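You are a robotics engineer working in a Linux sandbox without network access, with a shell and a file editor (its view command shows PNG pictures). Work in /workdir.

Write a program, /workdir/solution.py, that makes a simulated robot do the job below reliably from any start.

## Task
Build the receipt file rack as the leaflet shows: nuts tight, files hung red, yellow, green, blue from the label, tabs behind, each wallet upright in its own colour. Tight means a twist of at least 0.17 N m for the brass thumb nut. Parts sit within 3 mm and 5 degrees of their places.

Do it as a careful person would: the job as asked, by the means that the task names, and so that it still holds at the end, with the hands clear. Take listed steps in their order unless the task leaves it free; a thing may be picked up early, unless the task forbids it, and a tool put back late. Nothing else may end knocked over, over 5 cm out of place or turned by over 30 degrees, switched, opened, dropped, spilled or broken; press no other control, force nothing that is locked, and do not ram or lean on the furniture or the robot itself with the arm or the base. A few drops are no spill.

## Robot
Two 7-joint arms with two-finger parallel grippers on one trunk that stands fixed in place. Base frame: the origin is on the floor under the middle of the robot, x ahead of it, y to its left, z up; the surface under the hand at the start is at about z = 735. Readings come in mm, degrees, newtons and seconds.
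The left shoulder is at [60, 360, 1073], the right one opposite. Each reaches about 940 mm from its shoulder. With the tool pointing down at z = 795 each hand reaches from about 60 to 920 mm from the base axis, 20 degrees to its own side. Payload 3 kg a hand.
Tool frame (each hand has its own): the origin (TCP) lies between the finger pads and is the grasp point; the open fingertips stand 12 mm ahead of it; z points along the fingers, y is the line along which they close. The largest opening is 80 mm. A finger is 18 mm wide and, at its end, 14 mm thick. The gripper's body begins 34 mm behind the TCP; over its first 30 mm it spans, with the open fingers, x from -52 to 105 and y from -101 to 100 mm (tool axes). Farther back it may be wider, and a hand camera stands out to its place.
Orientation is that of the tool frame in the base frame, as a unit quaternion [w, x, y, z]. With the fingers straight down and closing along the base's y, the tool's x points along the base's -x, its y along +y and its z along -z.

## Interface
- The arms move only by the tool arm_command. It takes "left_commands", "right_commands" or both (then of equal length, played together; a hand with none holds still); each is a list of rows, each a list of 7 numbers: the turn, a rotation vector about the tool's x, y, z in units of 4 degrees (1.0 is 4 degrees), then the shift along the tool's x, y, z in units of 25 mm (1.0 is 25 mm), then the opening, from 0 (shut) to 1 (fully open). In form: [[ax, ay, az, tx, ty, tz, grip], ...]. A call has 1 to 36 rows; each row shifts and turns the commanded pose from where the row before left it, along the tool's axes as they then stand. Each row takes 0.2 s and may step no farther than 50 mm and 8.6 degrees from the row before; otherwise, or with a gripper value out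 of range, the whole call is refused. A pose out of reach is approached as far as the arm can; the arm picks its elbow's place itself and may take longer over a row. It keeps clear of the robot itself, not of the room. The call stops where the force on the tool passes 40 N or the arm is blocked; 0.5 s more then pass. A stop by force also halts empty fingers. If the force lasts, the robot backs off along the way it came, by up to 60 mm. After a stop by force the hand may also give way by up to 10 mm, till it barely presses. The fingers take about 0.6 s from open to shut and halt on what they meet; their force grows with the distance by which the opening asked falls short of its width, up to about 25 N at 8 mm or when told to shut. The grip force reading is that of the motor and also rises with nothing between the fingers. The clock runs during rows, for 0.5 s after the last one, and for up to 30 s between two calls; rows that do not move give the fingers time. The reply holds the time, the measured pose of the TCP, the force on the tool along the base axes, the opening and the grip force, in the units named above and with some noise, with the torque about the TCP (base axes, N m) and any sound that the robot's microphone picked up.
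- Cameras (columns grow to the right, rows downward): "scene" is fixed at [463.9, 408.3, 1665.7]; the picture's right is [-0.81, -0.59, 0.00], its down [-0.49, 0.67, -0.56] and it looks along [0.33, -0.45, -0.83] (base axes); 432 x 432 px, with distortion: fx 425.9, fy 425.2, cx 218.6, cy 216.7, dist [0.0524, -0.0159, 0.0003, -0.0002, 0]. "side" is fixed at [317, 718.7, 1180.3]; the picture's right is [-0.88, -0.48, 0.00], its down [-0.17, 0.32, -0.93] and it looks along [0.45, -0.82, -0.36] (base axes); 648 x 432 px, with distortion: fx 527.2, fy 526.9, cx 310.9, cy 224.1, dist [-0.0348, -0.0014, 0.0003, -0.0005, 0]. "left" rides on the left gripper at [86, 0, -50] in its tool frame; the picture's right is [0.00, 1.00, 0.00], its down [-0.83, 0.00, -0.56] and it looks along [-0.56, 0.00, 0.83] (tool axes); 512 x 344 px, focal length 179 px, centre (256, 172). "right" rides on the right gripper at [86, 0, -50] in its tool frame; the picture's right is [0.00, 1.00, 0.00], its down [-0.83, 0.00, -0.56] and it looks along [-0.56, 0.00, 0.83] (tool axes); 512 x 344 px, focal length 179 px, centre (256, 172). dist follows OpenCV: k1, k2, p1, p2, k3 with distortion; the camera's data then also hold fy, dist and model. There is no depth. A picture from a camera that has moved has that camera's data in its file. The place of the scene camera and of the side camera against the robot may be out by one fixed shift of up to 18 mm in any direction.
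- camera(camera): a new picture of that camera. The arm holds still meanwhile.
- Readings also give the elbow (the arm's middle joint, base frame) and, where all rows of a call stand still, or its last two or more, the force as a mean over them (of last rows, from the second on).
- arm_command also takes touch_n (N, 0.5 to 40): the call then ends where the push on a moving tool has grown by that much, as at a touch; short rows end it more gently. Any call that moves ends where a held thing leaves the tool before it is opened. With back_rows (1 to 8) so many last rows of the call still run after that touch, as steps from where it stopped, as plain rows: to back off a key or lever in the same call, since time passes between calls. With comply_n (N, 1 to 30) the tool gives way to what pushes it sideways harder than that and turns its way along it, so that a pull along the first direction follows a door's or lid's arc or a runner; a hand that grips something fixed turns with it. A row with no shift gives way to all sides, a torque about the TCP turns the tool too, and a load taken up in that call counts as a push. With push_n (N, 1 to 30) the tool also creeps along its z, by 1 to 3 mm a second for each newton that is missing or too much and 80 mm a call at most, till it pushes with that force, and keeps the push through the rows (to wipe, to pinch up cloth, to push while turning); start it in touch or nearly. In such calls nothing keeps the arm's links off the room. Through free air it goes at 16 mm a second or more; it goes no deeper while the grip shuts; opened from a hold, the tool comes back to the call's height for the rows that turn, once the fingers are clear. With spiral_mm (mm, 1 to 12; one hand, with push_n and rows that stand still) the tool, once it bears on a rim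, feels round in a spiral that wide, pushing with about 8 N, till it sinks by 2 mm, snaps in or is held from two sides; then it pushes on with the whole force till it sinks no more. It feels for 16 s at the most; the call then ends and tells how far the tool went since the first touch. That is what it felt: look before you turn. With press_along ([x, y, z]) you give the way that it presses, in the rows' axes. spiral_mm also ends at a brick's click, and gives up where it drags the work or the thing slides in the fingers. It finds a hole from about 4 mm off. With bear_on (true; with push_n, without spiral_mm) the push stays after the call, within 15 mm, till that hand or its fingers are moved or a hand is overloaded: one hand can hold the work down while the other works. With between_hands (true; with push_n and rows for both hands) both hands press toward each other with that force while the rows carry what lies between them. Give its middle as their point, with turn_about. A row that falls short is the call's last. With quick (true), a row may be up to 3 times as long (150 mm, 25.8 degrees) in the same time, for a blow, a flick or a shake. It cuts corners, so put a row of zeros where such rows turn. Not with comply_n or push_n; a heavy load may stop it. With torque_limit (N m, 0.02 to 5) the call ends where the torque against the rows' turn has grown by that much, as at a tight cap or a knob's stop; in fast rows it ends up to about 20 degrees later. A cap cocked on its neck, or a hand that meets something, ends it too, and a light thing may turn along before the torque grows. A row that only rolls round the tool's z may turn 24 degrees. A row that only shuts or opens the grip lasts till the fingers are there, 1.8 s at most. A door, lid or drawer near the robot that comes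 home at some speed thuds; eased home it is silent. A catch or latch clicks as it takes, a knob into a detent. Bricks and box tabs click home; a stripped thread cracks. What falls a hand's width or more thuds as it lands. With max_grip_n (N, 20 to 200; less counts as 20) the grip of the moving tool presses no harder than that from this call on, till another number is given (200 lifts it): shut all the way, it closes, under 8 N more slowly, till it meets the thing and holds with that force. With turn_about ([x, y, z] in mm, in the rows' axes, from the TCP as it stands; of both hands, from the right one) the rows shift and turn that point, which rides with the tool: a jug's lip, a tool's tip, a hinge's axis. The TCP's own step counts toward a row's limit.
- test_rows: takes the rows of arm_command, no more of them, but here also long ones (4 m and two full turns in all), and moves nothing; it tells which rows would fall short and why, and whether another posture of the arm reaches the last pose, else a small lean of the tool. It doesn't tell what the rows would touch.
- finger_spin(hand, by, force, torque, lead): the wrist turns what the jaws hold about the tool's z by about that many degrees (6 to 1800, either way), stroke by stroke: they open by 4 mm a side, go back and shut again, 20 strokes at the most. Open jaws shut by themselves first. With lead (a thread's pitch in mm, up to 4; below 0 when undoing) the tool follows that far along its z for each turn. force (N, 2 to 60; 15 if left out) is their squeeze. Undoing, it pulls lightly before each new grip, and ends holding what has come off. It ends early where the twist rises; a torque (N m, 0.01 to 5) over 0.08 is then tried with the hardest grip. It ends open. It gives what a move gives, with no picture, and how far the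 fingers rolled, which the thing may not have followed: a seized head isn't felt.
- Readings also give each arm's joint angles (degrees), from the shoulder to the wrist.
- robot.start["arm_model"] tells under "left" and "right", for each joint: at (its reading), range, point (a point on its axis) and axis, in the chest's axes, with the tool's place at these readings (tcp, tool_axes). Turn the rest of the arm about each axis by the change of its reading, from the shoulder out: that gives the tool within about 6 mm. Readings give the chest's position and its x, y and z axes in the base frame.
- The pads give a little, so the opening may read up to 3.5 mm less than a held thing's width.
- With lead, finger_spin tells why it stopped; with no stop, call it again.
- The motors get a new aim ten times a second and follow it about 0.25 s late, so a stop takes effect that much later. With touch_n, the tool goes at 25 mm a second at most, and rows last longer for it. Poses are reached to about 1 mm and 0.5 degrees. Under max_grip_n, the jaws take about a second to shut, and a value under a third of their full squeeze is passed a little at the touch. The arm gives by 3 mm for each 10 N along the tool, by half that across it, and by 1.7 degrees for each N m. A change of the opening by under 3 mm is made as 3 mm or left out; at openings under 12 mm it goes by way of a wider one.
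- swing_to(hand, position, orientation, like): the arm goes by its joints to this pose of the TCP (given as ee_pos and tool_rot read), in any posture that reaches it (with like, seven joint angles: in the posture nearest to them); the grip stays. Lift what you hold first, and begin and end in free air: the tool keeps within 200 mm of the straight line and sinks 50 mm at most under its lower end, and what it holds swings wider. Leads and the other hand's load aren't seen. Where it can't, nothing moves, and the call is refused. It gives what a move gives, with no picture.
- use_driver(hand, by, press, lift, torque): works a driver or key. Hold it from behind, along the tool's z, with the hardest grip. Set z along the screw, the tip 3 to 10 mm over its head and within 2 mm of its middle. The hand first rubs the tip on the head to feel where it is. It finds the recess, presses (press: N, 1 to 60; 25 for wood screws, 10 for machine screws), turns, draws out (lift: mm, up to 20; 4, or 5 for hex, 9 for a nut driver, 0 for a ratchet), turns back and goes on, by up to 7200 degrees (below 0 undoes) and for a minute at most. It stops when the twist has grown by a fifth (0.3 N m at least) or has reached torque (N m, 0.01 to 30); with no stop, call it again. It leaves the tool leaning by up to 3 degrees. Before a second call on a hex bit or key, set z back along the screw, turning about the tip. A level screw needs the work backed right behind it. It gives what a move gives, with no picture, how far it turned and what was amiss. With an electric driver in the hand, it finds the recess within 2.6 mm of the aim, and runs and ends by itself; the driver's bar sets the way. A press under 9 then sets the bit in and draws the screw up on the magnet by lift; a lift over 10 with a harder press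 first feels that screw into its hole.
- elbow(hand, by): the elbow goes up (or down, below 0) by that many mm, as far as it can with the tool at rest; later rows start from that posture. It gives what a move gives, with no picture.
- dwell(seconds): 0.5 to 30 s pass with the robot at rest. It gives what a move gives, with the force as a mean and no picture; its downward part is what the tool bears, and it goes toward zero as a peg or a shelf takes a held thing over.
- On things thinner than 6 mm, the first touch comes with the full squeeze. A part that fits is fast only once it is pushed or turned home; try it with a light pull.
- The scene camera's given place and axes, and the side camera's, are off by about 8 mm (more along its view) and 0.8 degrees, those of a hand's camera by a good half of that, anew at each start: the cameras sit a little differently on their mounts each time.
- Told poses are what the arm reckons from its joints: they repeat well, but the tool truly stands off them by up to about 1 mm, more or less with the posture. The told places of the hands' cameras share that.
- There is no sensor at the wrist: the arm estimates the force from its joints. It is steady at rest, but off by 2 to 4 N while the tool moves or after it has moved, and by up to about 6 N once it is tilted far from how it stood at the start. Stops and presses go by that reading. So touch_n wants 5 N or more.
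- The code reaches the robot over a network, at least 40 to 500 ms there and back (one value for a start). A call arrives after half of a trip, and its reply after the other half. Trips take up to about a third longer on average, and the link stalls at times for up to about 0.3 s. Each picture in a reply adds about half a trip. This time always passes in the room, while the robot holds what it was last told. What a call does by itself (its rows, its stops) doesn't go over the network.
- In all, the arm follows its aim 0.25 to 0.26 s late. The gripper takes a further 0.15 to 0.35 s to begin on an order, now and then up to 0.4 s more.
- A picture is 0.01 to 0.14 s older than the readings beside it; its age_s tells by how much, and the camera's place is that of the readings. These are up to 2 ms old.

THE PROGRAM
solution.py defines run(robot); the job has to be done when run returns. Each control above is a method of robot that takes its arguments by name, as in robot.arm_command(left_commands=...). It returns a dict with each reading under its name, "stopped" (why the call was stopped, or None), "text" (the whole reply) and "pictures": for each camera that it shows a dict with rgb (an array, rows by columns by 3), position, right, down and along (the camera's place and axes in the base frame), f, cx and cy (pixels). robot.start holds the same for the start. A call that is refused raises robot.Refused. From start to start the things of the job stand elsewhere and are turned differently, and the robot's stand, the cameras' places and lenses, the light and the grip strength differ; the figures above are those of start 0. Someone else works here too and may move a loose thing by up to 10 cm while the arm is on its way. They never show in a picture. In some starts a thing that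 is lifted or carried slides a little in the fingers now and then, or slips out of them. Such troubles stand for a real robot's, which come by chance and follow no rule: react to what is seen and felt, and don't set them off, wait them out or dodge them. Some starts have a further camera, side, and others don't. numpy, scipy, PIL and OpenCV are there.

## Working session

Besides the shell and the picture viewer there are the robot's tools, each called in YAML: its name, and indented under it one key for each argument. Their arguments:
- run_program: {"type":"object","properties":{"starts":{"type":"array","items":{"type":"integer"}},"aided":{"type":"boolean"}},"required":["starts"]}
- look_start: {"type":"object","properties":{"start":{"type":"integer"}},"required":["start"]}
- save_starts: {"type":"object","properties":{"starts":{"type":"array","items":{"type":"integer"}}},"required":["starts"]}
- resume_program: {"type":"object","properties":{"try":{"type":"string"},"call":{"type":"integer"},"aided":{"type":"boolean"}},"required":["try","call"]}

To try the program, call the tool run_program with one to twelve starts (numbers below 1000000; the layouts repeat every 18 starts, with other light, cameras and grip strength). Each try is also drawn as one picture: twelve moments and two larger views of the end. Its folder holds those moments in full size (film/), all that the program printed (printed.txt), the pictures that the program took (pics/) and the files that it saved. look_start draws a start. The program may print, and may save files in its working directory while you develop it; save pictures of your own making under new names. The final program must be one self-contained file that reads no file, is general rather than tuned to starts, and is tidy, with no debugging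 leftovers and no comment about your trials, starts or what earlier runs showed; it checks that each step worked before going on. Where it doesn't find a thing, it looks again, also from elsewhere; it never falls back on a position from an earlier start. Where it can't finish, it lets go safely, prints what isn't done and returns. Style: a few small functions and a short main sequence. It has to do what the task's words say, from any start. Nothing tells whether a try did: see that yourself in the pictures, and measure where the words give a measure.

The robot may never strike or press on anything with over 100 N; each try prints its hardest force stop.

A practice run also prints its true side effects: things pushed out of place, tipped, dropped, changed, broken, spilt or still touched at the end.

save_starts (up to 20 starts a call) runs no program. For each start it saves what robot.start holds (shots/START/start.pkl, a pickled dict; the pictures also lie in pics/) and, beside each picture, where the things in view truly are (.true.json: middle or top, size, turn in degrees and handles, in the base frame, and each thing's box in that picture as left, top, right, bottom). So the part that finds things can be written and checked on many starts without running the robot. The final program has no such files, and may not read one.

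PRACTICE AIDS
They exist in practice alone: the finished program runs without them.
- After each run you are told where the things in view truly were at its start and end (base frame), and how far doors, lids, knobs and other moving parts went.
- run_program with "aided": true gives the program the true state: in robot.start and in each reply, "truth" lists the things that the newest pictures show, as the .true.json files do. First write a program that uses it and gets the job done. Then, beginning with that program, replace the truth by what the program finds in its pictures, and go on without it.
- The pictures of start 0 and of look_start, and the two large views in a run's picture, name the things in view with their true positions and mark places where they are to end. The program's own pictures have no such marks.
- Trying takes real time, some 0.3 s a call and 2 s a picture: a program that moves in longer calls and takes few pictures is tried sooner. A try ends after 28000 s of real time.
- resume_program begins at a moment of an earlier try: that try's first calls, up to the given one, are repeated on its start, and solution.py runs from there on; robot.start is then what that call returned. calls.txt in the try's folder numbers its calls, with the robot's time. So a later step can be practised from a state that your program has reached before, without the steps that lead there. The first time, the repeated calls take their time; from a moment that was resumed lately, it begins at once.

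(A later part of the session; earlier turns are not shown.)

```bash
cd /workdir; cat src/20_vision.py src/25_kit.py src/30_job.py
```

```text
# ---------------------------------------------------------------- pictures

# A tone is the way in which the colour changes when an edge is crossed into a part.
BRIGHT = vec(1, 1, 1) / 3
DARK = -BRIGHT
WARM = vec(.7, 0, -.7)
PAPER = vec(0, .5, .5)
COOL = vec(-.3, 0, 1)
ANY = vec(0, 0, 0)

FIX = (0, 1)            # a range that is not searched

# Hue, its spread, and the range of saturation of each material.
COLOURS = {"wood": (29, 9, .35, .85), "granite": (40, 14, .15, .42), "brass": (43, 8, .5, 1.),
           "red": (2, 14, .4, 1.), "yellow": (45, 9, .5, 1.), "green": (131, 30, .25, 1.),
           "blue": (218, 22, .35, 1.)}


def sample(image, pixels):
    pixels = np.clip(pixels, -9, 999).astype(np.float32)
    return cv2.remap(image, pixels[..., 0], pixels[..., 1], cv2.INTER_CUBIC, borderMode=cv2.BORDER_REPLICATE)


class View:
    """A picture of a hand camera, with the camera's corrected place."""

    def __init__(self, picture, mount, white, tool, opening):
        self.rgb = (picture["rgb"] / white).astype(np.float32)
        self.focal, self.centre = picture["f"], vec(picture["cx"], picture["cy"]) - .5
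        self.told = np.eye(4)
        self.told[:3] = np.column_stack([picture[k] for k in ("right", "down", "along", "position")])
        self.tool, self.opening, self.blocks = tool, opening, []
        self.remount(mount)

    def remount(self, mount):
        self.camera = self.told @ pose(*mount)
        self.eye = at(self.camera)

    def project(self, points):
        local = (points - self.eye) @ self.camera[:3, :3]
        return self.centre + self.focal * local[..., :2] / np.maximum(local[..., 2:], 1.)

    def pick(self, image, points):
        """The values of an image where the points appear."""
        pixels = np.clip(np.rint(self.project(points)), 0, vec(*image.shape[::-1]) - 1).astype(int)
        return image[pixels[..., 1], pixels[..., 0]]

    def shows(self, points):
        """Which points lie within the picture and are not behind a finger or a known part."""
        pixels = self.project(points)
        seen = np.all((pixels > 2) & (pixels < vec(*self.rgb.shape[1::-1]) - 3), axis=-1)
        eye, ends = apply(inv(self.tool), self.eye), apply(inv(self.tool), points)
        for x in (-9, 0, 9):
            share = (eye[0] - x) / np.maximum(eye[0] - ends[..., 0], 1e-6)
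            cut = eye + share[..., None] * (ends - eye)
            side = np.abs(cut[..., 1]) - self.opening / 2 - np.clip(-.5 * (cut[..., 2] + 8), 0, 12)
            seen &= ~((share < 1) & (cut[..., 2] < 13.5) & (side > -1.5) & (side < 17))
        for shape, T in self.blocks:
            eye, ends = apply(inv(T), self.eye), apply(inv(T), points)
            low, high = ((bound - eye) / (ends - eye + 1e-9)
                         for bound in (shape.min((0, 1)) - 1.5, shape.max((0, 1)) + 1.5))
            enter, leave = np.minimum(low, high).max(-1), np.maximum(low, high).min(-1)
            seen &= (enter > leave) | (enter > 1) | (leave < 0)
        return seen

    def likeness(self, colour):
        """For each pixel, from 0 to 1, how much it looks like a material; a half behind the fingers."""
        h, s, v = cv2.split(cv2.cvtColor(cv2.GaussianBlur(self.rgb, (0, 0), .7), cv2.COLOR_RGB2HSV))
        if colour in ("metal", "bright metal"):
            ground = cv2.morphologyEx(cv2.GaussianBlur(v, (0, 0), 1), cv2.MORPH_OPEN, np.ones((31, 31)))
            if colour == "bright metal":
                mat = vec(750, 0, MAT) + grid((160, 6), (500, 6), FIX)
                ground = np.maximum(ground, 1.1 * np.median(self.pick(v, mat)[self.shows(mat) & (self.pick(s, mat) < .2)]))
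            like = np.clip((v / (ground + 1) - 1.1) / .2, 0, 1) * np.clip((.22 - s) / .08, 0, 1)
        else:
            hue, spread, low, high = COLOURS[colour]
            like = (np.clip(3 - 2.5 * np.abs((h - hue + 180) % 360 - 180) / spread, 0, 1)
                    * np.clip((s - low) / .1 + .5, 0, 1) * np.clip((high - s) / .1 + 1, 0, 1)
                    * np.clip(v / 6 - 1, 0, 1))
            like = np.maximum(like, (v < 16) * cv2.dilate(cv2.blur(like, (3, 3)), np.ones((31, 31))))
        pixels = np.dstack(np.meshgrid(np.arange(h.shape[1]), np.arange(h.shape[0])))
        rays = np.dstack([(pixels - self.centre) / self.focal, np.ones_like(h)])
        return np.where(self.shows(apply(self.camera, 900 * rays)), like, .5).astype(np.float32)

    def sharpness(self):
        """For each pixel, from 0 to 1, how much of an edge it lies on."""
        rise = cv2.morphologyEx(cv2.GaussianBlur(self.rgb, (0, 0), .6), cv2.MORPH_GRADIENT, np.ones((3, 3)))
        return 1 - 30 / (np.linalg.norm(rise, axis=2) + 30)

    def grey(self, points):
        """The camera's colour cast, from points that mostly lie on grey surfaces."""
        colours = sample(self.rgb, self.project(points)[None])[0][self.shows(points)] + 1
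        colours /= colours.mean(1, keepdims=True)
        cast = np.median(colours, 0)
        for radius in (.2, .12, .07):
            cast = colours[np.linalg.norm(colours - cast, axis=1) < radius].mean(0)
        return cast


def line(a, b, inward, tone, count=6, trim=.12):
    """Edge samples from a to b. Each row holds a point, its tangent, the way inward and the tone."""
    a, b = vec(*a), vec(*b)
    points = a + np.linspace(trim, 1 - trim, count)[:, None] * (b - a)
    return np.hstack([points, np.tile(np.r_[unit(b - a), inward, tone], (count, 1))])


def rectangle(centre, half_x, half_y, tone, count=6, trim=.12):
    corners = [vec(*centre) + (i * half_x, j * half_y, 0) for i, j in ((1, 1), (-1, 1), (-1, -1), (1, -1))]
    return np.vstack([line(a, b, np.cross(Z, unit(b - a)), tone, count, trim)
                      for a, b in zip(corners, corners[1:] + corners[:1])])


def circle(centre, radius, tone, count=12):
    angles = (np.arange(count) + .5) * 2 * np.pi / count
    out = np.column_stack([np.cos(angles), np.sin(angles), 0 * angles])
    return np.hstack([centre + radius * out, np.cross(Z, out), -out, np.tile(tone, (count, 1))])


def placed(edges, T):
    turn = T[:3, :3].T
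    return np.hstack([apply(T, edges[:, :3]), edges[:, 3:6] @ turn, edges[:, 6:9] @ turn, edges[:, 9:]])


def contrast(change, tones):
    return np.where(tones.any(-1), np.sum(change * tones, -1), np.linalg.norm(change, axis=-1) / 2)


def find_edges(view, edges, span, faint=4.):
    """Searches across each edge sample: the normals, the places along them, and which were found."""
    points, tones = edges[:, :3], edges[:, 9:]
    pixels = view.project(points)
    along = unit(view.project(points + edges[:, 3:6]) - pixels)
    normal = along[:, ::-1] * (1, -1)
    normal *= np.sign(np.sum(normal * (view.project(points + edges[:, 6:9]) - pixels), 1))[:, None]
    steps = np.arange(-span - 1.5, span + 1.6, .5)
    colours = sum(sample(view.rgb, (pixels + k * along)[:, None] + steps[:, None] * normal[:, None])
                  for k in (-1, 0, 1)) / 3
    rise = contrast(colours[:, 4:] - colours[:, :-4], tones[:, None])
    best, rows = np.argmax(rise[:, 1:-1], 1) + 1, np.arange(len(edges))
    before, peak, after = (rise[rows, best + k] for k in (-1, 0, 1))
    found = (peak > faint) & (peak >= before) & (peak >= after) & view.shows(points)
    offset = steps[2 + best] + .25 * (before - after) / np.minimum(before - 2 * peak + after, -1e-6)
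    return normal, np.sum(normal * pixels, 1) + offset, found


def fit(views, model, doubt, spans=(5, 3, 2)):
    """Fits the numbers x of model(x, view) -> edges, which lie within about doubt of zero.

    Returns x and the share of the visible edge samples that the pictures bear out.
    """
    x, doubt = np.zeros(len(doubt)), vec(*doubt)
    for span in spans:
        marks = [find_edges(view, model(x, view), span) for view in views]

        def misses(x):
            pixels = [view.project(model(x, view)[:, :3]) for view in views]
            return np.concatenate([(np.sum(normal * p, 1) - place)[found]
                                   for p, (normal, place, found) in zip(pixels, marks)])

        miss = misses(x)
        slope = np.column_stack([(misses(x + d) - miss) / .02 for d in .02 * np.eye(len(x))])
        step = np.zeros(len(x))
        for scale in span * vec(1, .5, .3, .2, .2, .2):
            weighted = slope.T / (1 + ((miss + slope @ step) / scale) ** 2) ** 2
            step = -np.linalg.solve(weighted @ slope + np.diag(.25 / doubt ** 2),
                                    weighted @ miss + .25 * x / doubt ** 2)
        x = x + step
    visible = sum(view.shows(model(x, view)[:, :3]).sum() for view in views)
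    return x, np.sum(np.abs(misses(x)) < .8) / max(visible, 12)


def prism(footprint, height):
    """The top and the bottom corners of a part whose origin is the middle of its top."""
    return np.array([[(x, y, z) for x, y in footprint] for z in (0, -height)], float)


def box(length, width, height):
    return prism([(i * length / 2, j * width / 2) for i, j in ((1, 1), (-1, 1), (-1, -1), (1, -1))], height)


def block(xs, ys, zs):
    """A box between two bounds along each axis."""
    return box(np.ptp(xs), np.ptp(ys), np.ptp(zs)) + (np.mean(xs), np.mean(ys), max(zs))


def ridges(shape):
    """Samples along all edges of a prism: point, tangent, and the normals of the two faces that meet."""
    (top, bottom), samples = shape, []
    sides = unit(np.cross(np.roll(top, -1, 0) - top, Z))
    for i in range(len(top)):
        for a, b, face in ((top[i - 1], top[i], Z), (bottom[i - 1], bottom[i], -Z), (top[i], bottom[i], sides[i])):
            samples.append(line(a, b, sides[i - 1], face, int(np.clip(np.linalg.norm(b - a) / 4, 2, 20)), .06))
    return np.vstack(samples)


def bounding(ridge, eye):
    """Which samples of a prism's edges lie on its outline, from each place of the eye in the prism's frame."""
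    first, second = (eye @ face.T > np.sum(ridge[:, :3] * face, 1) for face in (ridge[:, 6:9], ridge[:, 9:]))
    return first != second


def outline(shape, T, view):
    """The edges that bound a prism in a view, in the prism's own frame."""
    ridge = ridges(shape)
    ridge = ridge[bounding(ridge, apply(inv(T), view.eye))]
    return np.hstack([ridge[:, :6], -ridge[:, 6:9] - ridge[:, 9:], 0 * ridge[:, :3]])


def grid(*ranges):
    """All combinations of values from -half to half, for each (half, step)."""
    values = [np.arange(-(half // step), half // step + 1) * step for half, step in ranges]
    return np.stack(np.meshgrid(*values, indexing="ij"), -1).reshape(-1, len(ranges))


def poses(rows):
    """Many poses at once, from rows of the six numbers that pose takes."""
    T = np.tile(np.eye(4), (len(rows), 1, 1))
    T[:, :3, :3] = Rotation.from_euler("ZYX", rows[:, 3:] * (1, -1, 1), degrees=True).as_matrix()
    T[:, :3, 3] = rows[:, :3]
    return T


def spread(T, points):
    """The points of a part in each of many poses."""
    return points @ T[:, :3, :3].transpose(0, 2, 1) + T[:, None, :3, 3]


def support(view, edges, T):
    """For each of many poses, from 0 to 1, how well the picture shows edges where a part's would lie."""
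    middle, ahead, inside = (view.project(spread(T, edges[:, :3] + d)) for d in (0, edges[:, 3:6], edges[:, 6:9]))
    normal = unit(ahead - middle)[..., ::-1] * (1, -1)
    normal *= np.sign(np.sum(normal * (inside - middle), -1, keepdims=True))
    rise = contrast(sample(view.rgb, middle + normal) - sample(view.rgb, middle - normal), edges[:, 9:]).clip(0)
    return (rise / (rise + 13)).mean(1)


def fill(view, like, shape, T, margin, thinning=1):
    """For each of many poses, how full of its colour a prism is, and by how much fuller than its surroundings."""
    ridge = ridges(shape)[::thinning]
    outward = np.clip(ridge[:, 6:9] + ridge[:, 9:], -1, 1)
    inner = ridge[:, :3] - outward * np.minimum(margin, .35 * np.ptp(shape, axis=(0, 1)))
    full = view.pick(like, spread(T, inner)).mean(1)
    rim = bounding(ridge, np.einsum("nji,nj->ni", T[:, :3, :3], view.eye - T[:, :3, 3]))
    return full, full - np.average(view.pick(like, spread(T, ridge[:, :3] + outward * margin)), 1, rim + 1e-6)


def search(view, part, guess, ranges, pivot=np.eye(4)):
    """The pose near a guess at which a part best fills a patch of its colour and meets edges, and how full it is.

    The ranges are (half width, step) for x, y, z, yaw and pitch, in the part's frame.
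    """
    like = view.likeness(part.colour)
    for _ in range(3):
        T, step = guess @ pivot @ poses(grid(*ranges, FIX)) @ inv(pivot), min(ranges[0][1], ranges[1][1])
        if len(T) > 3000:
            T = T[np.argsort(-fill(view, like, part.shape, T, max(1.5, step), 11)[0])[:max(3000, len(T) // 20)]]
        full, score = fill(view, like, part.shape, T, max(1.5, step))
        if step <= 1:
            edges = part.edges(guess, view)
            edges = edges[view.shows(apply(guess, edges[:, :3]))]
            score = score * (part.colour != "metal") + 2 * support(view, edges, T)
        guess = T[np.argmax(score)]
        ranges = [(min(half, step), step / 2) for half, step in ranges]
    return guess, full[np.argmax(score)]


# ---------------------------------------------------------------- the kit

class Part:
    """A kind of part. Its origin is the middle of its top; the fingers close along its y.

    It is known in pictures by its colour and outline, or by the given edges. Its play is how far
    it is looked for in the fingers: along its x, along its z and in pitch. Its boxes also cover
    what stands out from its shape, and its bulk is one box round them.
    """

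    def __init__(self, name, colour, shape, *marks, outlined=True, play=(4, 12, 12), boxes=None):
        self.name, self.colour, self.shape, self.marks, self.play = name, colour, shape, marks, play
        self.outlined, self.boxes = outlined, boxes or [shape]
        self.bulk = block(*np.quantile(self.boxes, (0, 1), (0, 1, 2)).T)
        self.thickness, self.middle = np.ptp(shape[..., 1]), pose(*shape.mean((0, 1)))

    def edges(self, T, view):
        return np.vstack([*self.marks, *[outline(self.shape, T, view)] * self.outlined])


MAT = 744.              # height of the mat on which the kit lies

# Places on the base, from the middle of its top; its label is toward -x.
SOCKETS = FAR_LEFT, NEAR_LEFT, FAR_RIGHT, NEAR_RIGHT = [vec(i * 82, j * 106, 0) for j in (1, -1) for i in (1, -1)]
POCKET = vec(30, 0, 0)
PLACES = {"blue": 51., "green": 17., "yellow": -17., "red": -51.}       # of the files along the rails
POST_TOP = 136.                 # of a fitted post's square part
RAIL_TOP = POST_TOP + 6
NUT_TOP = RAIL_TOP + 14         # of a tight nut
FILE_TOP = RAIL_TOP + 7         # of a hung file's walls
WALLET_TOP = FILE_TOP + 15      # of a wallet that stands in its file
LABEL = block((-101, -73), (-41, 41), (-20, 0))
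BASE_EDGES = np.vstack([np.delete(rectangle((0, 0, 0), 100, 125, WARM, 12, .05), np.s_[12:24], 0),
                        *(rectangle(socket, 6.2, 6.2, (DARK - WARM) / 2, 3, .25) for socket in SOCKETS),
< truncated lines 301-304 >
...)
POST_HEAD = np.vstack([*(line((0, y, 3), (0, y, 12), -Y * y, DARK, 4) for y in (-2.8, 2.8)),
                       line((-5, -2, 0), (-5, 2, 0), -Z, BRIGHT, 8)])
POST = Part("post", "metal", box(12, 12, 152),
            *(line((-6, y, 0), (-6, y, -140), -Y * y, ANY, 12, .01) for y in (-6, 6)),
            POST_HEAD, line((-6, -4, -152), (-6, 4, -152), Z, COOL, 8),
            outlined=False, boxes=[box(12, 12, 165) + 13 * Z])
RAIL = Part("rail", "metal", box(188, 14, 6), rectangle((0, 0, 0), 94, 7, ANY, 10, .06),
            *(circle((x, 0, 0), 3.9, DARK) for x in (-82, 82)), outlined=False, play=(7, 8, 4))
NUT = Part("nut", "brass", prism(circle(0, 11, ANY, 24)[:, :2], 10.5),
           circle(0, 11, ANY, 24), circle(-10.5 * Z, 11, ANY, 24)[[7, 8, 9, 14, 15, 16]],
           circle(-14 * Z, 6.5, ANY, 16)[5:11], *(line((-1, y, 0), (-1, y, -10), -Y * y, ANY, 4) for y in (-11, 11)),
           outlined=False, play=(.4, 8, .9), boxes=[box(20, 20, 14)])
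FILES = {colour: Part(colour + " file", colour, box(184, 30, 125), line((-90, -12, -20), (-90, 12, -20), -X, BRIGHT, 12),
                      boxes=[box(184, 30, 125), box(237, 30, 34) + 22 * Z]) for colour in PLACES}
WALLETS = {colour: Part(colour + " wallet", colour, box(164, 11, 136), line((-82, -4, 0), (-82, 4, 0), -Z, ANY, 8),
                        line((-82, -4, -136), (-82, 4, -136), Z, ANY, 12), play=(4, 20, 16))
           for colour in ("green", "red", "blue", "yellow")}

# What stands fixed round the kit, from the middle of the base's top as it lies at first.
TABLE_FRONT = block((-262, -217), (-600, 600), (-120, -31))
LEAFLET = block((135, 330), (-330, 330), (-31, 300))
FURNITURE = [TABLE_FRONT, LEAFLET, block((-217, 500), (-600, 600), (-120, -31)),
             block((-215, 130), (-440, 470), (-31, -22)), block((-500, 500), (-700, -625), (-120, 700)),
             *(block((-212, -129), (y - 5, y + 5), (-22, -14)) for y in (-48, 48)),         # the rails' rests
             *(block((x - 13, x + 13), (-195, -169), (-22, -10)) for x in (-80, -25, 30, 85)),      # the posts' holders
             *(block((-20, 40), (y - 12, y + 12), (-22, -10)) for y in (-245, -297, -349, -401))]   # and the wallets'


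# ---------------------------------------------------------------- finding and handling parts

class Job:
    """The two arms and what is known of the parts."""

    def __init__(self, robot):
        self.robot, self.left, self.right = robot, Arm(self, robot, "left"), Arm(self, robot, "right")
        self.base = self.kit = None                     # the base's pose now and at first
        self.stock, self.fitted = [], []                # (part, pose): in the room, and on the base
        self.part = self.origin = self.loose = None     # the part in work, where it was kept and where it is

    def use(self, arm):
        """Clears the middle for one arm."""
        park(self.left if arm is self.right else self.right)
        if abs(arm.joints[0]) > 70:
            park(arm)
        return arm

    def elbow_room(self, arm):
        """How far the elbow may swing out before the arm comes near the wall on the right."""
        return arm.elbow[1] - (-420 if self.kit is None else self.kit[1, 3] - 480)

    def others(self):
        """All parts but the one in work, with their poses."""
        return [(BASE, self.base), *self.stock, *((part, self.base @ T) for part, T in self.fitted)]


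def park(arm):
    home = hand(480, arm.side * 350, 1040)
    if distance(arm.aim, home) > 60:
        up = reachable(arm, [moved(raised(arm.aim, 1000), (-back, 0, 0)) for back in range(0, 50, 5)])
        try:
            arm.move(up, moved(home, (100, -50 * arm.side, 20)))
        except Trouble:
            if arm.tool[2, 3] < 970:
                raise
    if distance(arm.aim, home) > 5 or abs(arm.joints[0]) > 25:
        arm.swing(home)


def reachable(arm, choices, tool=lambda T: T):
    """The first choice that the arm reaches with ease, or else the last."""
    return next((choice for choice in choices if arm.slack(tool(choice)) > 5), choices[-1])


def locate(view, part, guess, ranges):
    """The pose of a part that stands on a level surface near a guess, or None."""
    T, full = search(view, part, guess, ranges)
    edges = part.edges(T, view)
    x, share = fit([view], lambda x, _: placed(edges, T @ pose(x[0], x[1], 0, x[2])), (3, 3, 3), (3, 2, 1.5))
    T = T @ pose(x[0], x[1], 0, x[2])
    note("locate", part.name, view.call, six(T)[:4], full, share)  #dev
    return T if min(full, share) > .4 and full + share > 1.1 else None


def seek(arm, part, guess, ranges, stand):
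    """Looks for a part from a stand and, if need be, from beside it."""
    for aside in ((0, 0, 0), (-30, 50, 30), (-30, -50, 30)):
        arm.move(moved(stand, aside))
        T = locate(arm.look(), part, guess, ranges)
        if T is not None:
            return T
    raise Trouble(f"the {part.name} is not in sight")


def grasp(job, arm, T, grip, rise=20., thickness=None):
    """Comes down on the part with the hand at grip in the part's frame, and takes hold."""
    job.loose = T
    arm.move(moved(T @ grip, (0, 0, rise)), within=1.5)
    if arm.feel(T @ grip, 6, 5):
        raise Trouble(f"the fingers came down on the {job.part.name}")
    arm.shut(thickness or job.part.thickness, grip)


def holding_at(arm, T):
    """The tool pose that puts the held part at T."""
    return T @ inv(arm.load)


def sight(job, arm):
    """Measures how the held part sits in the fingers; it may have slid down and turned since it was taken."""
    def refined(T, spans, slack=1.):
        edges = part.edges(T, view)
        x, share = fit([view], lambda x, _: placed(edges, T @ pivot @ pose(*x) @ inv(pivot)),
                       (along / 4, 1, slack * min(down, 10) / 3, .3, slack * pitch / 4, 1), spans)
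        T = T @ pivot @ pose(*x) @ inv(pivot)
        return share + .06 * (slack < 1) - .1 * (at(inv(arm.tool @ arm.load) @ T)[2] > 4), T

    view, part, T, pivot = arm.look(), job.part, arm.tool @ arm.load, pose(*at(inv(arm.load)))
    along, down, pitch = part.play
    found, _ = search(view, part, T @ pose(z=-.45 * down), [(along, 1), FIX, (.63 * down, 1), FIX, (pitch, 1)], pivot)
    share, T = max(refined(T, (3, 2, 2), .2), refined(T, (10, 6, 3, 2)), refined(T, (4, 3, 2)),
                   refined(found, (3, 2, 2)), key=lambda fit: fit[0])
    note("sight", part.name, view.call, six(inv(arm.tool @ arm.load) @ T), share)  #dev
    if share < .5:
        raise Trouble(f"the {part.name} cannot be made out in the fingers")
    arm.load = inv(arm.tool) @ T
    view.blocks.append((part.shape, T))
    return view


def probe(arm, point, pitch=15.):
    """Lowers the shut fingertips on a point and tells by how much the surface lies higher."""
    touch = hand(*point + (0, 0, 12 * np.cos(np.radians(pitch)) + 9 * np.sin(np.radians(pitch))), 0, pitch)
    arm.grip = 0.
    arm.move(raised(touch, arm.aim[2, 3]), moved(touch, (0, 0, 14)), within=1.5)
    if not arm.feel(moved(touch, (0, 0, -9)), 5, 2):
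        raise Trouble("a part is not where it was seen")
    return arm.tool[2, 3] - touch[2, 3]


def drag(arm, top, by, force):
    """Slides a flat part along under the shut fingertips."""
    probe(arm, top, 25)
    arm.press(arm.aim, force)
    arm.press(moved(arm.aim, by), force)
    arm.glide(moved(arm.aim, (0, 0, 10)), moved(arm.aim, (0, 0, 120)))


# ---------------------------------------------------------------- keeping clear

HAND = np.array([block((-28, 28), (-103, 103), (-100, -35)), block((-55, -26), (-20, 20), (-100, -32)),
                 block((26, 107), (-22, 22), (-80, -43)), block((-55, 55), (-55, 55), (-260, -100))])


def swollen(boxes, margin):
    return boxes + margin * np.sign(boxes - boxes.mean((-3, -2), keepdims=True))


@lru_cache(None)
def hand_blocks(opening, margin):
    """Boxes round the body, the camera, the wrist and the fingers."""
    fingers = [block((-10, 10), side * (opening / 2 + vec(0, thick)), zs) for side in (1, -1)
               for thick, zs in ((14.5, (-8, 12.5)), (20, (-20, -8)), (28, (-37, -20)))]
    return swollen(np.array([*HAND, *fingers]), margin)


def obstacles(job):
    return np.array([*apply(job.kit, FURNITURE), *(box for part, T in job.others() for box in apply(T, part.boxes))])


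def collide(ones, others):
    """Whether any of some boxes overlaps any of some others."""
    ones, others = ones.reshape(-1, 8, 3), others.reshape(-1, 8, 3)
    i, j = np.nonzero(np.all((ones.min(1)[:, None] < others.max(1)) & (ones.max(1)[:, None] > others.min(1)), -1))
    if len(i) == 0:
        return False
    first, second = (corners[:, [1, 3, 4]] - corners[:, :1] for corners in (ones[i], others[j]))
    axes = np.concatenate([first, second, np.cross(first[:, :, None], second[:, None]).reshape(-1, 9, 3)], 1)
    a, b = ones[i] @ axes.swapaxes(1, 2), others[j] @ axes.swapaxes(1, 2)
    return not np.all(np.any((a.min(1) > b.max(1)) | (b.min(1) > a.max(1)), -1))


def off_wall(job, tool):
    """By how much the forearm keeps off the wall on the right."""
    return (at(tool) - 207 * tool[:3, 2])[1] - job.kit[1, 3] + 480


def fits(job, arm, tool, opening, things, margin=0):
    """Whether the arm can hold the hand at a pose without touching the things. The wrist hardly bends upward."""
    out = unit((at(tool) - arm.shoulder) * (1, 1, 0))
    turned = arm.side * (yaw_of(tool) - np.degrees(np.arctan2(out[1], out[0])))
    ahead, aside = out @ tool[:3, 2], out[0] * tool[1, 2] - out[1] * tool[0, 2]
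    return (arm.slack(tool) > 3 and -125 < turned < 112 and (ahead < .6 or abs(aside) > .45)
            and arm.side * tool[1, 3] > -180 and off_wall(job, tool) > 0
            and not collide(apply(tool, hand_blocks(opening, margin)), things))


def passable(job, arm, start, end, opening, things, margin=0, load=None):
    """Whether the hand, and what it holds, can go straight from one pose to another."""
    count = int(2 + distance(start, end) / 12 + angle(start, end) / 6)
    for share in sorted(np.linspace(0, 1, count), key=lambda share: -abs(share - .5)):
        tool = blend(start, end, share)
        if not fits(job, arm, tool, opening, things, margin) or (
                load is not None and collide(apply(tool @ load, swollen(job.part.bulk, margin)), things)):
            return False
    return True


def route(job, arm, start, end, opening, things, load=None):
    """The two corners of the lowest way up, across and down for the hand and its load, or None."""
    for height in np.arange(min(start[2, 3], end[2, 3]), 1130, 25):
        up, down = (raised(T, max(height, T[2, 3] + 22)) for T in (start, end))
        if not passable(job, arm, end, down, opening, things) or (
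                load is not None and not passable(job, arm, moved(start, (0, 0, 4)), up, opening, things)):
            return None
        if passable(job, arm, up, down, opening, things, 9, load):
            return up, down


# ---------------------------------------------------------------- the base and the stock

def calibrate(job, arm):
    """Finds the base and, from several views of it, how the hand camera sits on its mount."""
    arm.grip = 80.
    job.use(arm).move(raised(arm.aim, 1000), hand(580, arm.side * 20, 1060))
    arm.white = arm.white * arm.look().grey(vec(650, 0, MAT) + grid((70, 4), (500, 4), FIX))
    base = job.base
    if base is None:
        base = seek(arm, BASE, pose(780, 0, MAT + 22), [(150, 10), (200, 10), FIX, (30, 6), FIX], arm.aim)
    views = []
    for x, y, z, yaw, pitch in ((-120, 50, 200, 0, 0), (-80, 90, 200, -90, 0), (-130, 30, 210, 45, 0),
                                (-60, 20, 200, 0, 35), (-90, 20, 95, 0, 10)):
        arm.move(hand(*at(base) + (x, arm.side * y, z), arm.side * yaw, pitch))
        views.append(arm.look())

    def model(x, view):
        view.remount(x[:6])
        return placed(BASE_EDGES, moved(base @ pose(*x[6:10]), x[10:].reshape(-1, 3)[views.index(view)]))

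    x, share = fit(views, model, (5, 5, 5, .5, .5, .5, 20, 20, .7, 5) + 15 * (.3,), (12, 8, 5, 3, 2, 2))
    note("calibrate", x[:10], share)  #dev
    if share < .6:
        job.base = None
        raise Trouble("the pictures of the base do not agree")
    seen = base @ pose(*x[6:10])
    if job.base is None or np.linalg.norm(x[6:8]) > 4:
        job.base = moved(seen, (0, 0, -x[8]))
    if job.kit is None:
        job.kit = job.base
    arm.mount, arm.bias = x[:6], at(seen) - at(job.base)
    arm.aim = moved(arm.aim, -arm.bias)


def find_base(job, view, doubt=10.):
    """Corrects the base's pose from a view."""
    def refined(T):
        x, share = fit([view], lambda x, _: placed(BASE_EDGES, T @ pose(*x)),
                       (doubt, doubt, .05, doubt / 2), (min(8, 2 * doubt), 4, 3, 2, 2))
        note("base", view.call, six(T @ pose(*x))[:4], share)  #dev
        return T @ pose(*x), share

    view.blocks += [(part.shape, job.base @ T) for part, T in job.fitted]
    base, share = refined(job.base)
    if share < .5:
        base, share = refined(search(view, BASE, job.base, [(100, 5), (100, 5), FIX, (20, 4), FIX])[0])
    if share < .5:
        raise Trouble("the base is not in sight")
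    job.base = base


def check_base(job, arm):
    """Has a fresh look at the base, from above the rack's full height."""
    arm.grip = 80.
    job.use(arm).move(raised(arm.aim, 1000), job.base @ hand(-90, 0, 230, 0, 15))
    find_base(job, arm.look())


def draw_base(job):
    """Pulls the base up to the rests of the rails, which brings its rear within reach."""
    arm = job.use(job.left if job.base[1, 3] > 0 else job.right)
    arm.grip = 80.
    for _ in range(3):
        arm.move(raised(arm.aim, MAT + 132), job.base @ hand(-70, 0, 110, 0, 10))
        find_base(job, arm.look())
        if job.base[0, 3] < job.kit[0, 3] - 20:
            return
        inside = job.base @ hand(*POCKET + (-6, 0, 5), 0, 18)
        arm.move(moved(inside, (0, 0, 20)))
        if arm.feel(inside):
            continue
        arm.feel(shifted_to(inside, job.kit[0, 3] - 19, inside[1, 3]), 20)
        job.base = moved(job.base, (min(0, arm.tool[0, 3] - inside[0, 3] + 12.5), 0, 0))
        arm.move(moved(arm.aim, (4, 0, 0)), moved(arm.aim, (4, 0, 30)))
    raise Trouble("the base does not come forward")


def take_stock(job):
    """Notes where the posts and the rails are kept, and finds each file and each wallet by its colour."""
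    job.stock = [*((POST, job.kit @ pose(x, -182, POST_TOP - 6)) for x in (-80, -25, 30, 85)),
                 *((RAIL, job.kit @ pose(x, 0, -8, 90)) for x in (-190, -143))]
    for arm, parts, row in ((job.left, FILES, pose(0, 300, 103)), (job.right, WALLETS, pose(0, -320, 114))):
        stand = job.kit @ row @ hand(-100, 0, 130, 0, 10)
        job.use(arm).move(raised(arm.aim, 1000), stand)
        for part in parts.values():
            job.stock.append((part, seek(arm, part, job.kit @ row, [(100, 5), (200, 4), FIX, (20, 5), FIX], stand)))
```

```bash
cd /workdir; sed -n 30,42p src/25_kit.py; cat src/40_weight.py src/50_posts.py src/55_rails.py src/60_nuts.py
```

```text
FILE_TOP = RAIL_TOP + 7         # of a hung file's walls
WALLET_TOP = FILE_TOP + 15      # of a wallet that stands in its file
LABEL = block((-101, -73), (-41, 41), (-20, 0))
BASE_EDGES = np.vstack([np.delete(rectangle((0, 0, 0), 100, 125, WARM, 12, .05), np.s_[12:24], 0),
                        *(rectangle(socket, 6.2, 6.2, (DARK - WARM) / 2, 3, .25) for socket in SOCKETS),
                        rectangle(POCKET, 25.7, 65.7, DARK, 8), rectangle((-84, 0, 0), 10.4, 40.4, PAPER)])

BASE = Part("base", "wood", box(200, 250, 22))
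WEIGHT = Part("weight", "granite", box(130, 50, 30))
POST_HEAD = np.vstack([*(line((0, y, 3), (0, y, 12), -Y * y, DARK, 4) for y in (-2.8, 2.8)),
                       line((-5, -2, 0), (-5, 2, 0), -Z, BRIGHT, 8)])
POST = Part("post", "metal", box(12, 12, 152),
            *(line((-6, y, 0), (-6, y, -140), -Y * y, ANY, 12, .01) for y in (-6, 6)),
# ---------------------------------------------------------------- weight

WEIGHT_GRIP = hand(-8, 0, -2, 0, 22)


def take_weight(job, arm):
    """Picks the weight up, after sliding it out from where the wallets or the wall hinder the arm."""
    arm.grip = 80.
    T = seek(arm, WEIGHT, job.loose, [(130, 6), (220, 6), FIX, (90, 9), FIX], hand(560, job.loose[1, 3], 1000))
    for _ in range(5):
        T = T if abs(yaw_of(T) + 15) < 90 else T @ pose(yaw=180)
        tool = T @ WEIGHT_GRIP
        by = vec(min(0, job.kit[0, 3] - 87 - apply(tool, HAND[:3, 0])[..., 0].max()), max(0, 25 - off_wall(job, tool)), 0)
        hindered = np.linalg.norm(by) > 3
        if hindered:
            arm.move(hand(*at(T) + (-20, 0, 130), 0, 15))
        else:
            arm.move(moved(tool, (0, 0, 160)), moved(tool, (0, 0, 90)))
        seen = seek(arm, WEIGHT, T, [(110, 5), (110, 5), FIX, (90, 9), FIX], arm.aim)
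        if distance(seen, T) > 12 or abs(yaw_of(inv(T) @ seen)) > 8:
            arm.move(raised(arm.aim, 930))
        elif hindered:
            drag(arm, at(seen), by + 4 * unit(by), 18)
            seen, arm.grip = moved(seen, by), 80.
        else:
            return grasp(job, arm, seen, WEIGHT_GRIP)
        T = seen
    raise Trouble("the weight cannot be got at")


def carry_weight(job, arm, seat):
    """Goes round the posts, over the rails, to just above the pocket."""
    lane = job.kit @ pose(-205, -40, 70)
    arm.glide(raised(arm.aim, lane[2, 3] - 33), step=15)
    arm.glide(shifted_to(arm.aim, lane[0, 3], arm.aim[1, 3]), shifted_to(arm.aim, *at(lane)[:2]),
              shifted_to(holding_at(arm, moved(seat, (0, 0, 36))), lane[0, 3], lane[1, 3] + 60), step=25)


def lower_weight(job, arm):
    """Dips one corner of the held weight into the pocket, nests it there, and levels the rest."""
    def corner(x, y, z, pitch, tip):
        return holding_at(arm, job.base @ pose(*POCKET + (x - 25.7, y - 65.7, z), 0, pitch)
                          @ pose(0, 0, 0, 90, tip) @ pose(65, -25, 30))

    for _ in range(3):
        arm.move(corner(3, 4, 20, 8, 3), corner(3, 4, 7, 8, 3), step=25)
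        sight(job, arm)
        arm.move(corner(3, 4, 5, 8, 3), within=1.5)
        if not arm.feel(corner(3, 4, -4, 8, 3)):
            arm.glide(corner(3, -1, -4, 8, 3), corner(3, -.5, -4, 8, 0), corner(-.7, -.5, -4, 8, 0), step=2, turn=1)
            pitch = reachable(arm, (2, 3, 4, 5, 6, 7, 8), lambda pitch: corner(0, 0, -11, pitch, 0))
            arm.feel(corner(-.3, 0, -10.5, pitch, 0), 8, 1)
            arm.open(64)
            return arm.move(moved(arm.aim, (0, 0, 40)))
    raise Trouble("the weight does not go into its pocket")


def set_weight(job):
    arm = job.use(job.right)
    arm.grip = 80.
    arm.move(raised(arm.aim, 950), job.base @ hand(-70, 0, 130, 0, 10))
    find_base(job, arm.look())
    seat = pose(*POCKET + (0, 0, 14), 90)
    if distance(job.loose, job.base @ seat) > 8:
        arm.move(hand(560, job.base[1, 3] - 100, 1000))
        take_weight(job, arm)
        carry_weight(job, arm, job.base @ seat)
        lower_weight(job, arm)
    arm.move(job.base @ hand(*at(seat) + (-15, 0, 50), 0, 20))
    high = probe(arm, apply(job.base, at(seat) - (5, 0, 0)), 20)
    note("weight high", high)  #dev
    arm.glide(moved(arm.aim, (0, 0, 40)))
    if abs(high) > 2.5:
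        raise Trouble("the weight does not lie flat in its pocket")
    return seat


# ---------------------------------------------------------------- posts

POST_GRIP = hand(0, 0, -18, 0, 28)


def take_post(job, arm):
    """Takes the standing post, whose lowest part may be hidden, and lifts it clear."""
    T, arm.grip = job.loose, 40.
    job.use(arm).move(raised(arm.aim, 950), raised(moved(T @ POST_GRIP, (-35, 0, 0)), 950))
    arm.move(moved(T @ POST_GRIP, (-35, 0, 10)))
    view = arm.look()
    edges = POST.edges(T, view)[:-8]
    x, share = fit([view], lambda x, _: placed(edges, T @ pose(x[0], x[1], 0, 0, x[2], x[3])),
                   (1.5, 4, .4, .4), (6, 4, 3, 2))
    note("post", view.call, x, share)  #dev
    if share < .45:
        raise Trouble("no post stands where one was expected")
    arm.move(T @ pose(x[0], x[1]) @ POST_GRIP, within=1.2)
    arm.shut(POST.thickness, POST_GRIP)
    arm.glide(moved(arm.aim, (0, 0, 18)), step=5)
    arm.glide(raised(arm.aim, MAT + 206))


def sight_post(arm):
    """Measures how the held post hangs: first how far its top has slid down, and then where its foot is."""
    if arm.width < arm.holding - 3:
        arm.load = inv(POST_GRIP) @ pose(z=-38)
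        raise Trouble("the post hangs by its stud")
    view, T = arm.look(), arm.tool @ inv(POST_GRIP) @ pose(z=-14)
    edges = POST.edges(T, view)
    for marks, ranges in ((POST_HEAD, [FIX, (2, .5), (21, .5), FIX, FIX, FIX]), (edges, [*4 * [FIX], (14, .5), (14, .3)])):
        T = T @ poses(grid(*ranges))
        T = T[np.argmax(support(view, marks, T))]
    x, share = fit([view], lambda x, _: placed(edges, T @ pose(*x)), (.3, 1, 2, .3, 2, 1), (3, 2, 2))
    arm.load = inv(arm.tool) @ T @ pose(*x)
    note("sight", "post", view.call, six(POST_GRIP @ arm.load), share)  #dev
    if share < .55:
        raise Trouble("the post cannot be made out in the fingers")
    view.blocks.append((POST.shape, arm.tool @ arm.load))
    return view


def plant_post(job, arm, socket):
    def above(height):
        return holding_at(arm, job.base @ pose(*socket + (0, 0, 152 + height)))

    for _ in range(3):
        arm.move(job.base @ pose(min(socket[0], 30), .8 * socket[1], 202) @ POST_GRIP, step=30)
        find_base(job, sight_post(arm), 2)
        arm.move(above(8), above(3), within=1)
        if arm.feel(above(-14), 5, 2):
            arm.press(arm.aim, 10, spiral_mm=3)
        arm.press(arm.aim, 15)
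        rest = arm.tool[2, 3] - above(-16)[2, 3]
        note("post rest", rest)  #dev
        if abs(rest) < 7:
            arm.open(34)
            job.loose = job.base @ pose(*socket + (0, 0, POST_TOP))
            return arm.glide(moved(arm.aim, (-10, 0, 55)))
        arm.move(above(25))
    raise Trouble("a post does not go into its socket")


def set_post(job, socket):
    """The far left socket is out of the right arm's reach, so its post goes by way of the near one."""
    if socket is FAR_LEFT and job.loose[1, 3] < job.base[1, 3] + 40:
        take_post(job, job.right)
        plant_post(job, job.right, NEAR_LEFT)
    arm = job.left if socket[1] > 0 and job.loose[1, 3] >= job.base[1, 3] + 40 else job.right
    take_post(job, arm)
    plant_post(job, arm, socket)
    return pose(*socket + (0, 0, POST_TOP))


# ---------------------------------------------------------------- rails

RAIL_GRIP = hand(0, 0, 0)


def take_rail(job, arm):
    """Takes the rail off its rests, after sliding it away from the base if need be."""
    T, clear = pose(*at(job.loose), yaw_of(job.kit) - 90 * arm.side), job.base[0, 3] - 144
    for _ in range(3):
        arm.grip = 26.
        arm.move(raised(arm.aim, 980), raised(T @ RAIL_GRIP, 980))
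        T = seek(arm, RAIL, T, [(30, 3), (21, 3), FIX, (12, 3), FIX], T @ hand(0, 0, 110))
        if T[0, 3] < clear + 6:
            grasp(job, arm, T, RAIL_GRIP)
            arm.glide(moved(arm.aim, (0, 0, 12)), step=6)
            return arm.glide(moved(arm.aim, (0, 0, 190)), step=30)
        arm.move(hand(*at(T) + (-50, 0, 210), -90 * arm.side), hand(*at(T) + (-40, 0, 210), 0, 25),
                 hand(*at(T) + (-40, 0, 60), 0, 25))
        drag(arm, at(T), X * (clear - T[0, 3]), 6)
        T = job.loose = shifted_to(T, clear, T[1, 3])
    raise Trouble("a rail cannot be got at")


def set_rail(job, arm):
    seat = pose(0, 106 * arm.side, RAIL_TOP)

    def above(height):
        return holding_at(arm, job.base @ moved(seat, (0, 0, height)))

    take_rail(job, job.use(arm))
    arm.move(above(50), above(19))
    for _ in range(3):
        find_base(job, sight(job, arm), 2)
        arm.move(above(16), within=1)
        if arm.feel(above(1), 5, 2):
            arm.press(arm.aim, 10, spiral_mm=2)
        arm.press(arm.aim, 10)
        rest = arm.tool[2, 3] - max(above(0)[2, 3], job.base[2, 3] + RAIL_TOP)
        note("rail rest", rest)  #dev
        if rest < 2:
            arm.open(30)
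            arm.glide(moved(arm.aim, (0, 0, 40)))
            return seat
        arm.move(above(19))
    raise Trouble("a rail does not go over its studs")


# ---------------------------------------------------------------- nuts

THREAD = 6.2                    # length of the thread that a nut runs down, at 1 mm a turn
LEAN = 25.                      # pitch of the hand with which the far nuts are within reach
HANDOVER = pose(-190, 0, -8)    # a place between the rests that both arms reach

# A loose post leans in its socket, mostly across the rail, so its stud may stand at any of these spots.
SPOTS = sorted(grid((4, 2), (7, 1.15), FIX)[::2], key=lambda spot: np.hypot(2 * spot[0], spot[1]))


def nut_grip(yaw=0., pitch=LEAN):
    return hand(0, 0, 2.5, yaw, pitch)


def free_turns(job, arm, T):
    """The turns of an upright nut in which the usual grip has room."""
    turns, things = [pose(*at(T), yaw) for yaw in range(-50, 51, 10)], obstacles(job)
    return [T for T in turns if fits(job, arm, moved(T @ nut_grip(), (0, 0, 2)), 29, things)]


def take_nut(job, arm, ranges):
    """Takes a nut from the mat, with the fingers turned so that they miss its neighbours, and lifts it."""
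    def crowding(T):
        tips = apply(T, np.vstack([grid((10, 2), (7, 2), FIX) + y * Y for y in (-23, 23)]))
        return arm.view.pick(brass, tips).mean() + abs(yaw_of(T)) / 2000

    arm.grip, T = 29., job.loose
    job.use(arm).move(raised(arm.aim, 960), hand(590, T[1, 3], 960))
    T = seek(arm, NUT, pose(*at(T)), ranges, hand(590, T[1, 3], 930))
    T = seek(arm, NUT, T, [(10, 2), (10, 2), FIX, FIX, FIX], moved(T @ nut_grip(), (-25, 0, 55)))
    job.loose, brass, turns = T, arm.view.likeness("brass"), free_turns(job, arm, T)
    if not turns:
        raise Trouble("the nut lies where the fingers have no room")
    grasp(job, arm, min(turns, key=crowding), nut_grip())
    arm.glide(moved(arm.aim, (0, 0, 20)), hand(job.kit[0, 3] - 190, T[1, 3], MAT + 45, 0, LEAN), step=25)


def fetch_nut(job, arm, socket):
    """The nuts lie on the left; for the right arm, the left one puts one down between the rests.

    A nut is carried round the open files, not over them.
    """
    place, carrier = job.kit @ HANDOVER, job.left
    if arm is job.left or distance(job.loose, place) > 30:
        take_nut(job, carrier, [(40, 4), (130, 4), FIX, FIX, FIX])
    if carrier.holding and arm is job.right:
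        carrier.glide(holding_at(carrier, moved(place, (0, 0, 28))), holding_at(carrier, moved(place, (0, 0, 10))), step=25)
        carrier.feel(holding_at(carrier, moved(place, (0, 0, -3))))
        carrier.open(36)
    if arm is job.right:
        take_nut(job, arm, [(20, 4), (20, 4), FIX, FIX, FIX])
    before = shifted_to(arm.aim, arm.aim[0, 3], apply(job.base, socket)[1])
    arm.glide(before, raised(before, 960), step=30)


def wrench(job, arm, socket, height, share, pitch):
    """The hand on a nut at that height, at a share from 1 to -1 of the widest stroke that it reaches."""
    point = apply(job.base, socket + (0, 0, height))
    heading = np.degrees(np.arctan2(*(point - arm.shoulder)[1::-1]))
    swing = reachable(arm, range(60 if pitch else 90, 19, -2), lambda swing: pose(*point) @ nut_grip(heading + swing, pitch))
    return pose(*point) @ nut_grip(heading + share * swing, pitch)


def stroke(arm, end, back):
    """Grips, turns to the end pose, lets go and turns back; all about the upright through the nut."""
    rows, turn = [], 8.5 if end[2, 2] > -.99 else 20
    for grip, target in ((0., arm.aim), (0., end), (0., end), (32., end), (32., back)):
        arm.grip = grip
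        rows += arm.rows([target], turn=turn)
    arm.part_with()
    if arm.send(rows):
        raise Trouble("the hand met something while it turned a nut")


def nut_height(job, arm, socket, height):
    """Measures how high a nut stands on its stud."""
    view = arm.look()
    T, full = search(view, NUT, pose(*apply(job.base, socket + (0, 0, height)), yaw_of(arm.tool)),
                     [FIX, (2, 1), (6, 1), FIX, FIX])
    edges = NUT.edges(T, view)
    x, share = fit([view], lambda x, _: placed(edges, T @ pose(*x)), (.08, 1, 1), (3, 2, 1.5))
    note("nut", view.call, at(inv(job.base) @ T @ pose(*x)) - socket, full, share)  #dev
    if full < .6 or share < .4:
        raise Trouble("the nut is not on its stud")
    return at(inv(job.base) @ T @ pose(*x))[2]


def twist(arm):
    """Turns the nut on in small steps, and measures the most that it holds against the fingers."""
    arm.shut(NUT.thickness, nut_grip())
    arm.holding, readings = False, []
    for _ in range(8):
        arm.glide(about(at(arm.aim), -5 * Z) @ arm.aim)
        readings.append(arm.torque @ arm.tool[:3, 2])
    arm.open(32)
    note("twist", vec(*readings), arm.torque @ arm.tool[:3, 2])  #dev
    return (arm.torque @ arm.tool[:3, 2] - min(readings)) / -arm.tool[2, 2]


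def catches(arm):
    """Gives a nut that touches its stud a small turn, and tells whether the rail then follows a light pull."""
    arm.press(about(at(arm.aim), -20 * Z) @ arm.aim, 6)
    before, start = arm.look(), at(arm.tool)
    arm.glide(moved(arm.aim, (0, 0, 8)), step=2)
    after, points = arm.look(), (start - 25 * Z + grid((6, 1), (6, 1), (5, 1)))[None]
    was = sample(before.rgb, before.project(points))
    stayed, followed = (np.abs(sample(after.rgb, after.project(points + shift)) - was).mean()
                        for shift in (0, at(arm.tool) - start))
    note("catch", before.call, after.call, at(arm.tool) - start, stayed, followed)  #dev
    return followed < stayed


def start_nut(job, arm, socket):
    """Feels for the stud with the held nut till the thread catches, and draws the post upright with it."""
    def hold(spot, height, share):
        return moved(wrench(job, arm, socket + spot, NUT_TOP + THREAD + height, share, LEAN), (0, 0, slid))

    slid = 0
    arm.move(hold(0, 35, 0), hold(0, 14, 0))
    sight(job, arm)
    slid = at(inv(arm.load) @ inv(nut_grip()))[2]
    for spot in SPOTS:
        arm.move(hold(spot, 5, .8), within=1)
        touched = arm.feel(hold(spot, -3, .8), 5, 2)
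        note("nut on", spot, at(inv(job.base) @ arm.tool @ arm.load) - socket, slid)  #dev
        if touched and catches(arm):
            arm.press(hold(0, 0, -1), 6)
            return arm.open(32)
        arm.glide(raised(arm.aim, hold(0, 5, 0)[2, 3]))
    raise Trouble("a nut does not catch on its stud")


def tighten(job, arm, socket):
    """Runs a nut down its stud, till it sits on the rail and holds the twist."""
    height, pitch = NUT_TOP + THREAD, LEAN if socket[0] > 0 else 0

    def hold(share):
        return wrench(job, arm, socket, height, share, pitch)

    for _ in range(12):
        arm.move(wrench(job, arm, socket, height, 0, LEAN))
        height = max(NUT_TOP, nut_height(job, arm, socket, height))
        arm.move(hold(1), within=1.5)
        if height < NUT_TOP + .7:
            for _ in range(2):
                stroke(arm, hold(-1), hold(1))
            if twist(arm) > .24:
                return arm.move(moved(arm.aim, (0, 0, 30)), hand(*at(arm.aim) + (-60, 0, 60), 0, 15))
        for _ in range(7):
            if height > NUT_TOP + .2:
                height -= (yaw_of(hold(1)) - yaw_of(hold(-1))) / 360
                stroke(arm, hold(-1), hold(1))
    raise Trouble("a nut does not become tight")


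def set_nut(job, socket):
    arm, seat = job.left if socket[1] > 0 else job.right, pose(*socket + (0, 0, NUT_TOP))
    if distance(job.loose, job.base @ seat) > 12:
        check_base(job, job.left)
        fetch_nut(job, arm, socket)
        start_nut(job, arm, socket)
    else:
        arm.grip = 32.
        job.use(arm).move(raised(arm.aim, 980), wrench(job, arm, socket, NUT_TOP + 50, 0, LEAN))
    tighten(job, arm, socket)
    return seat
```

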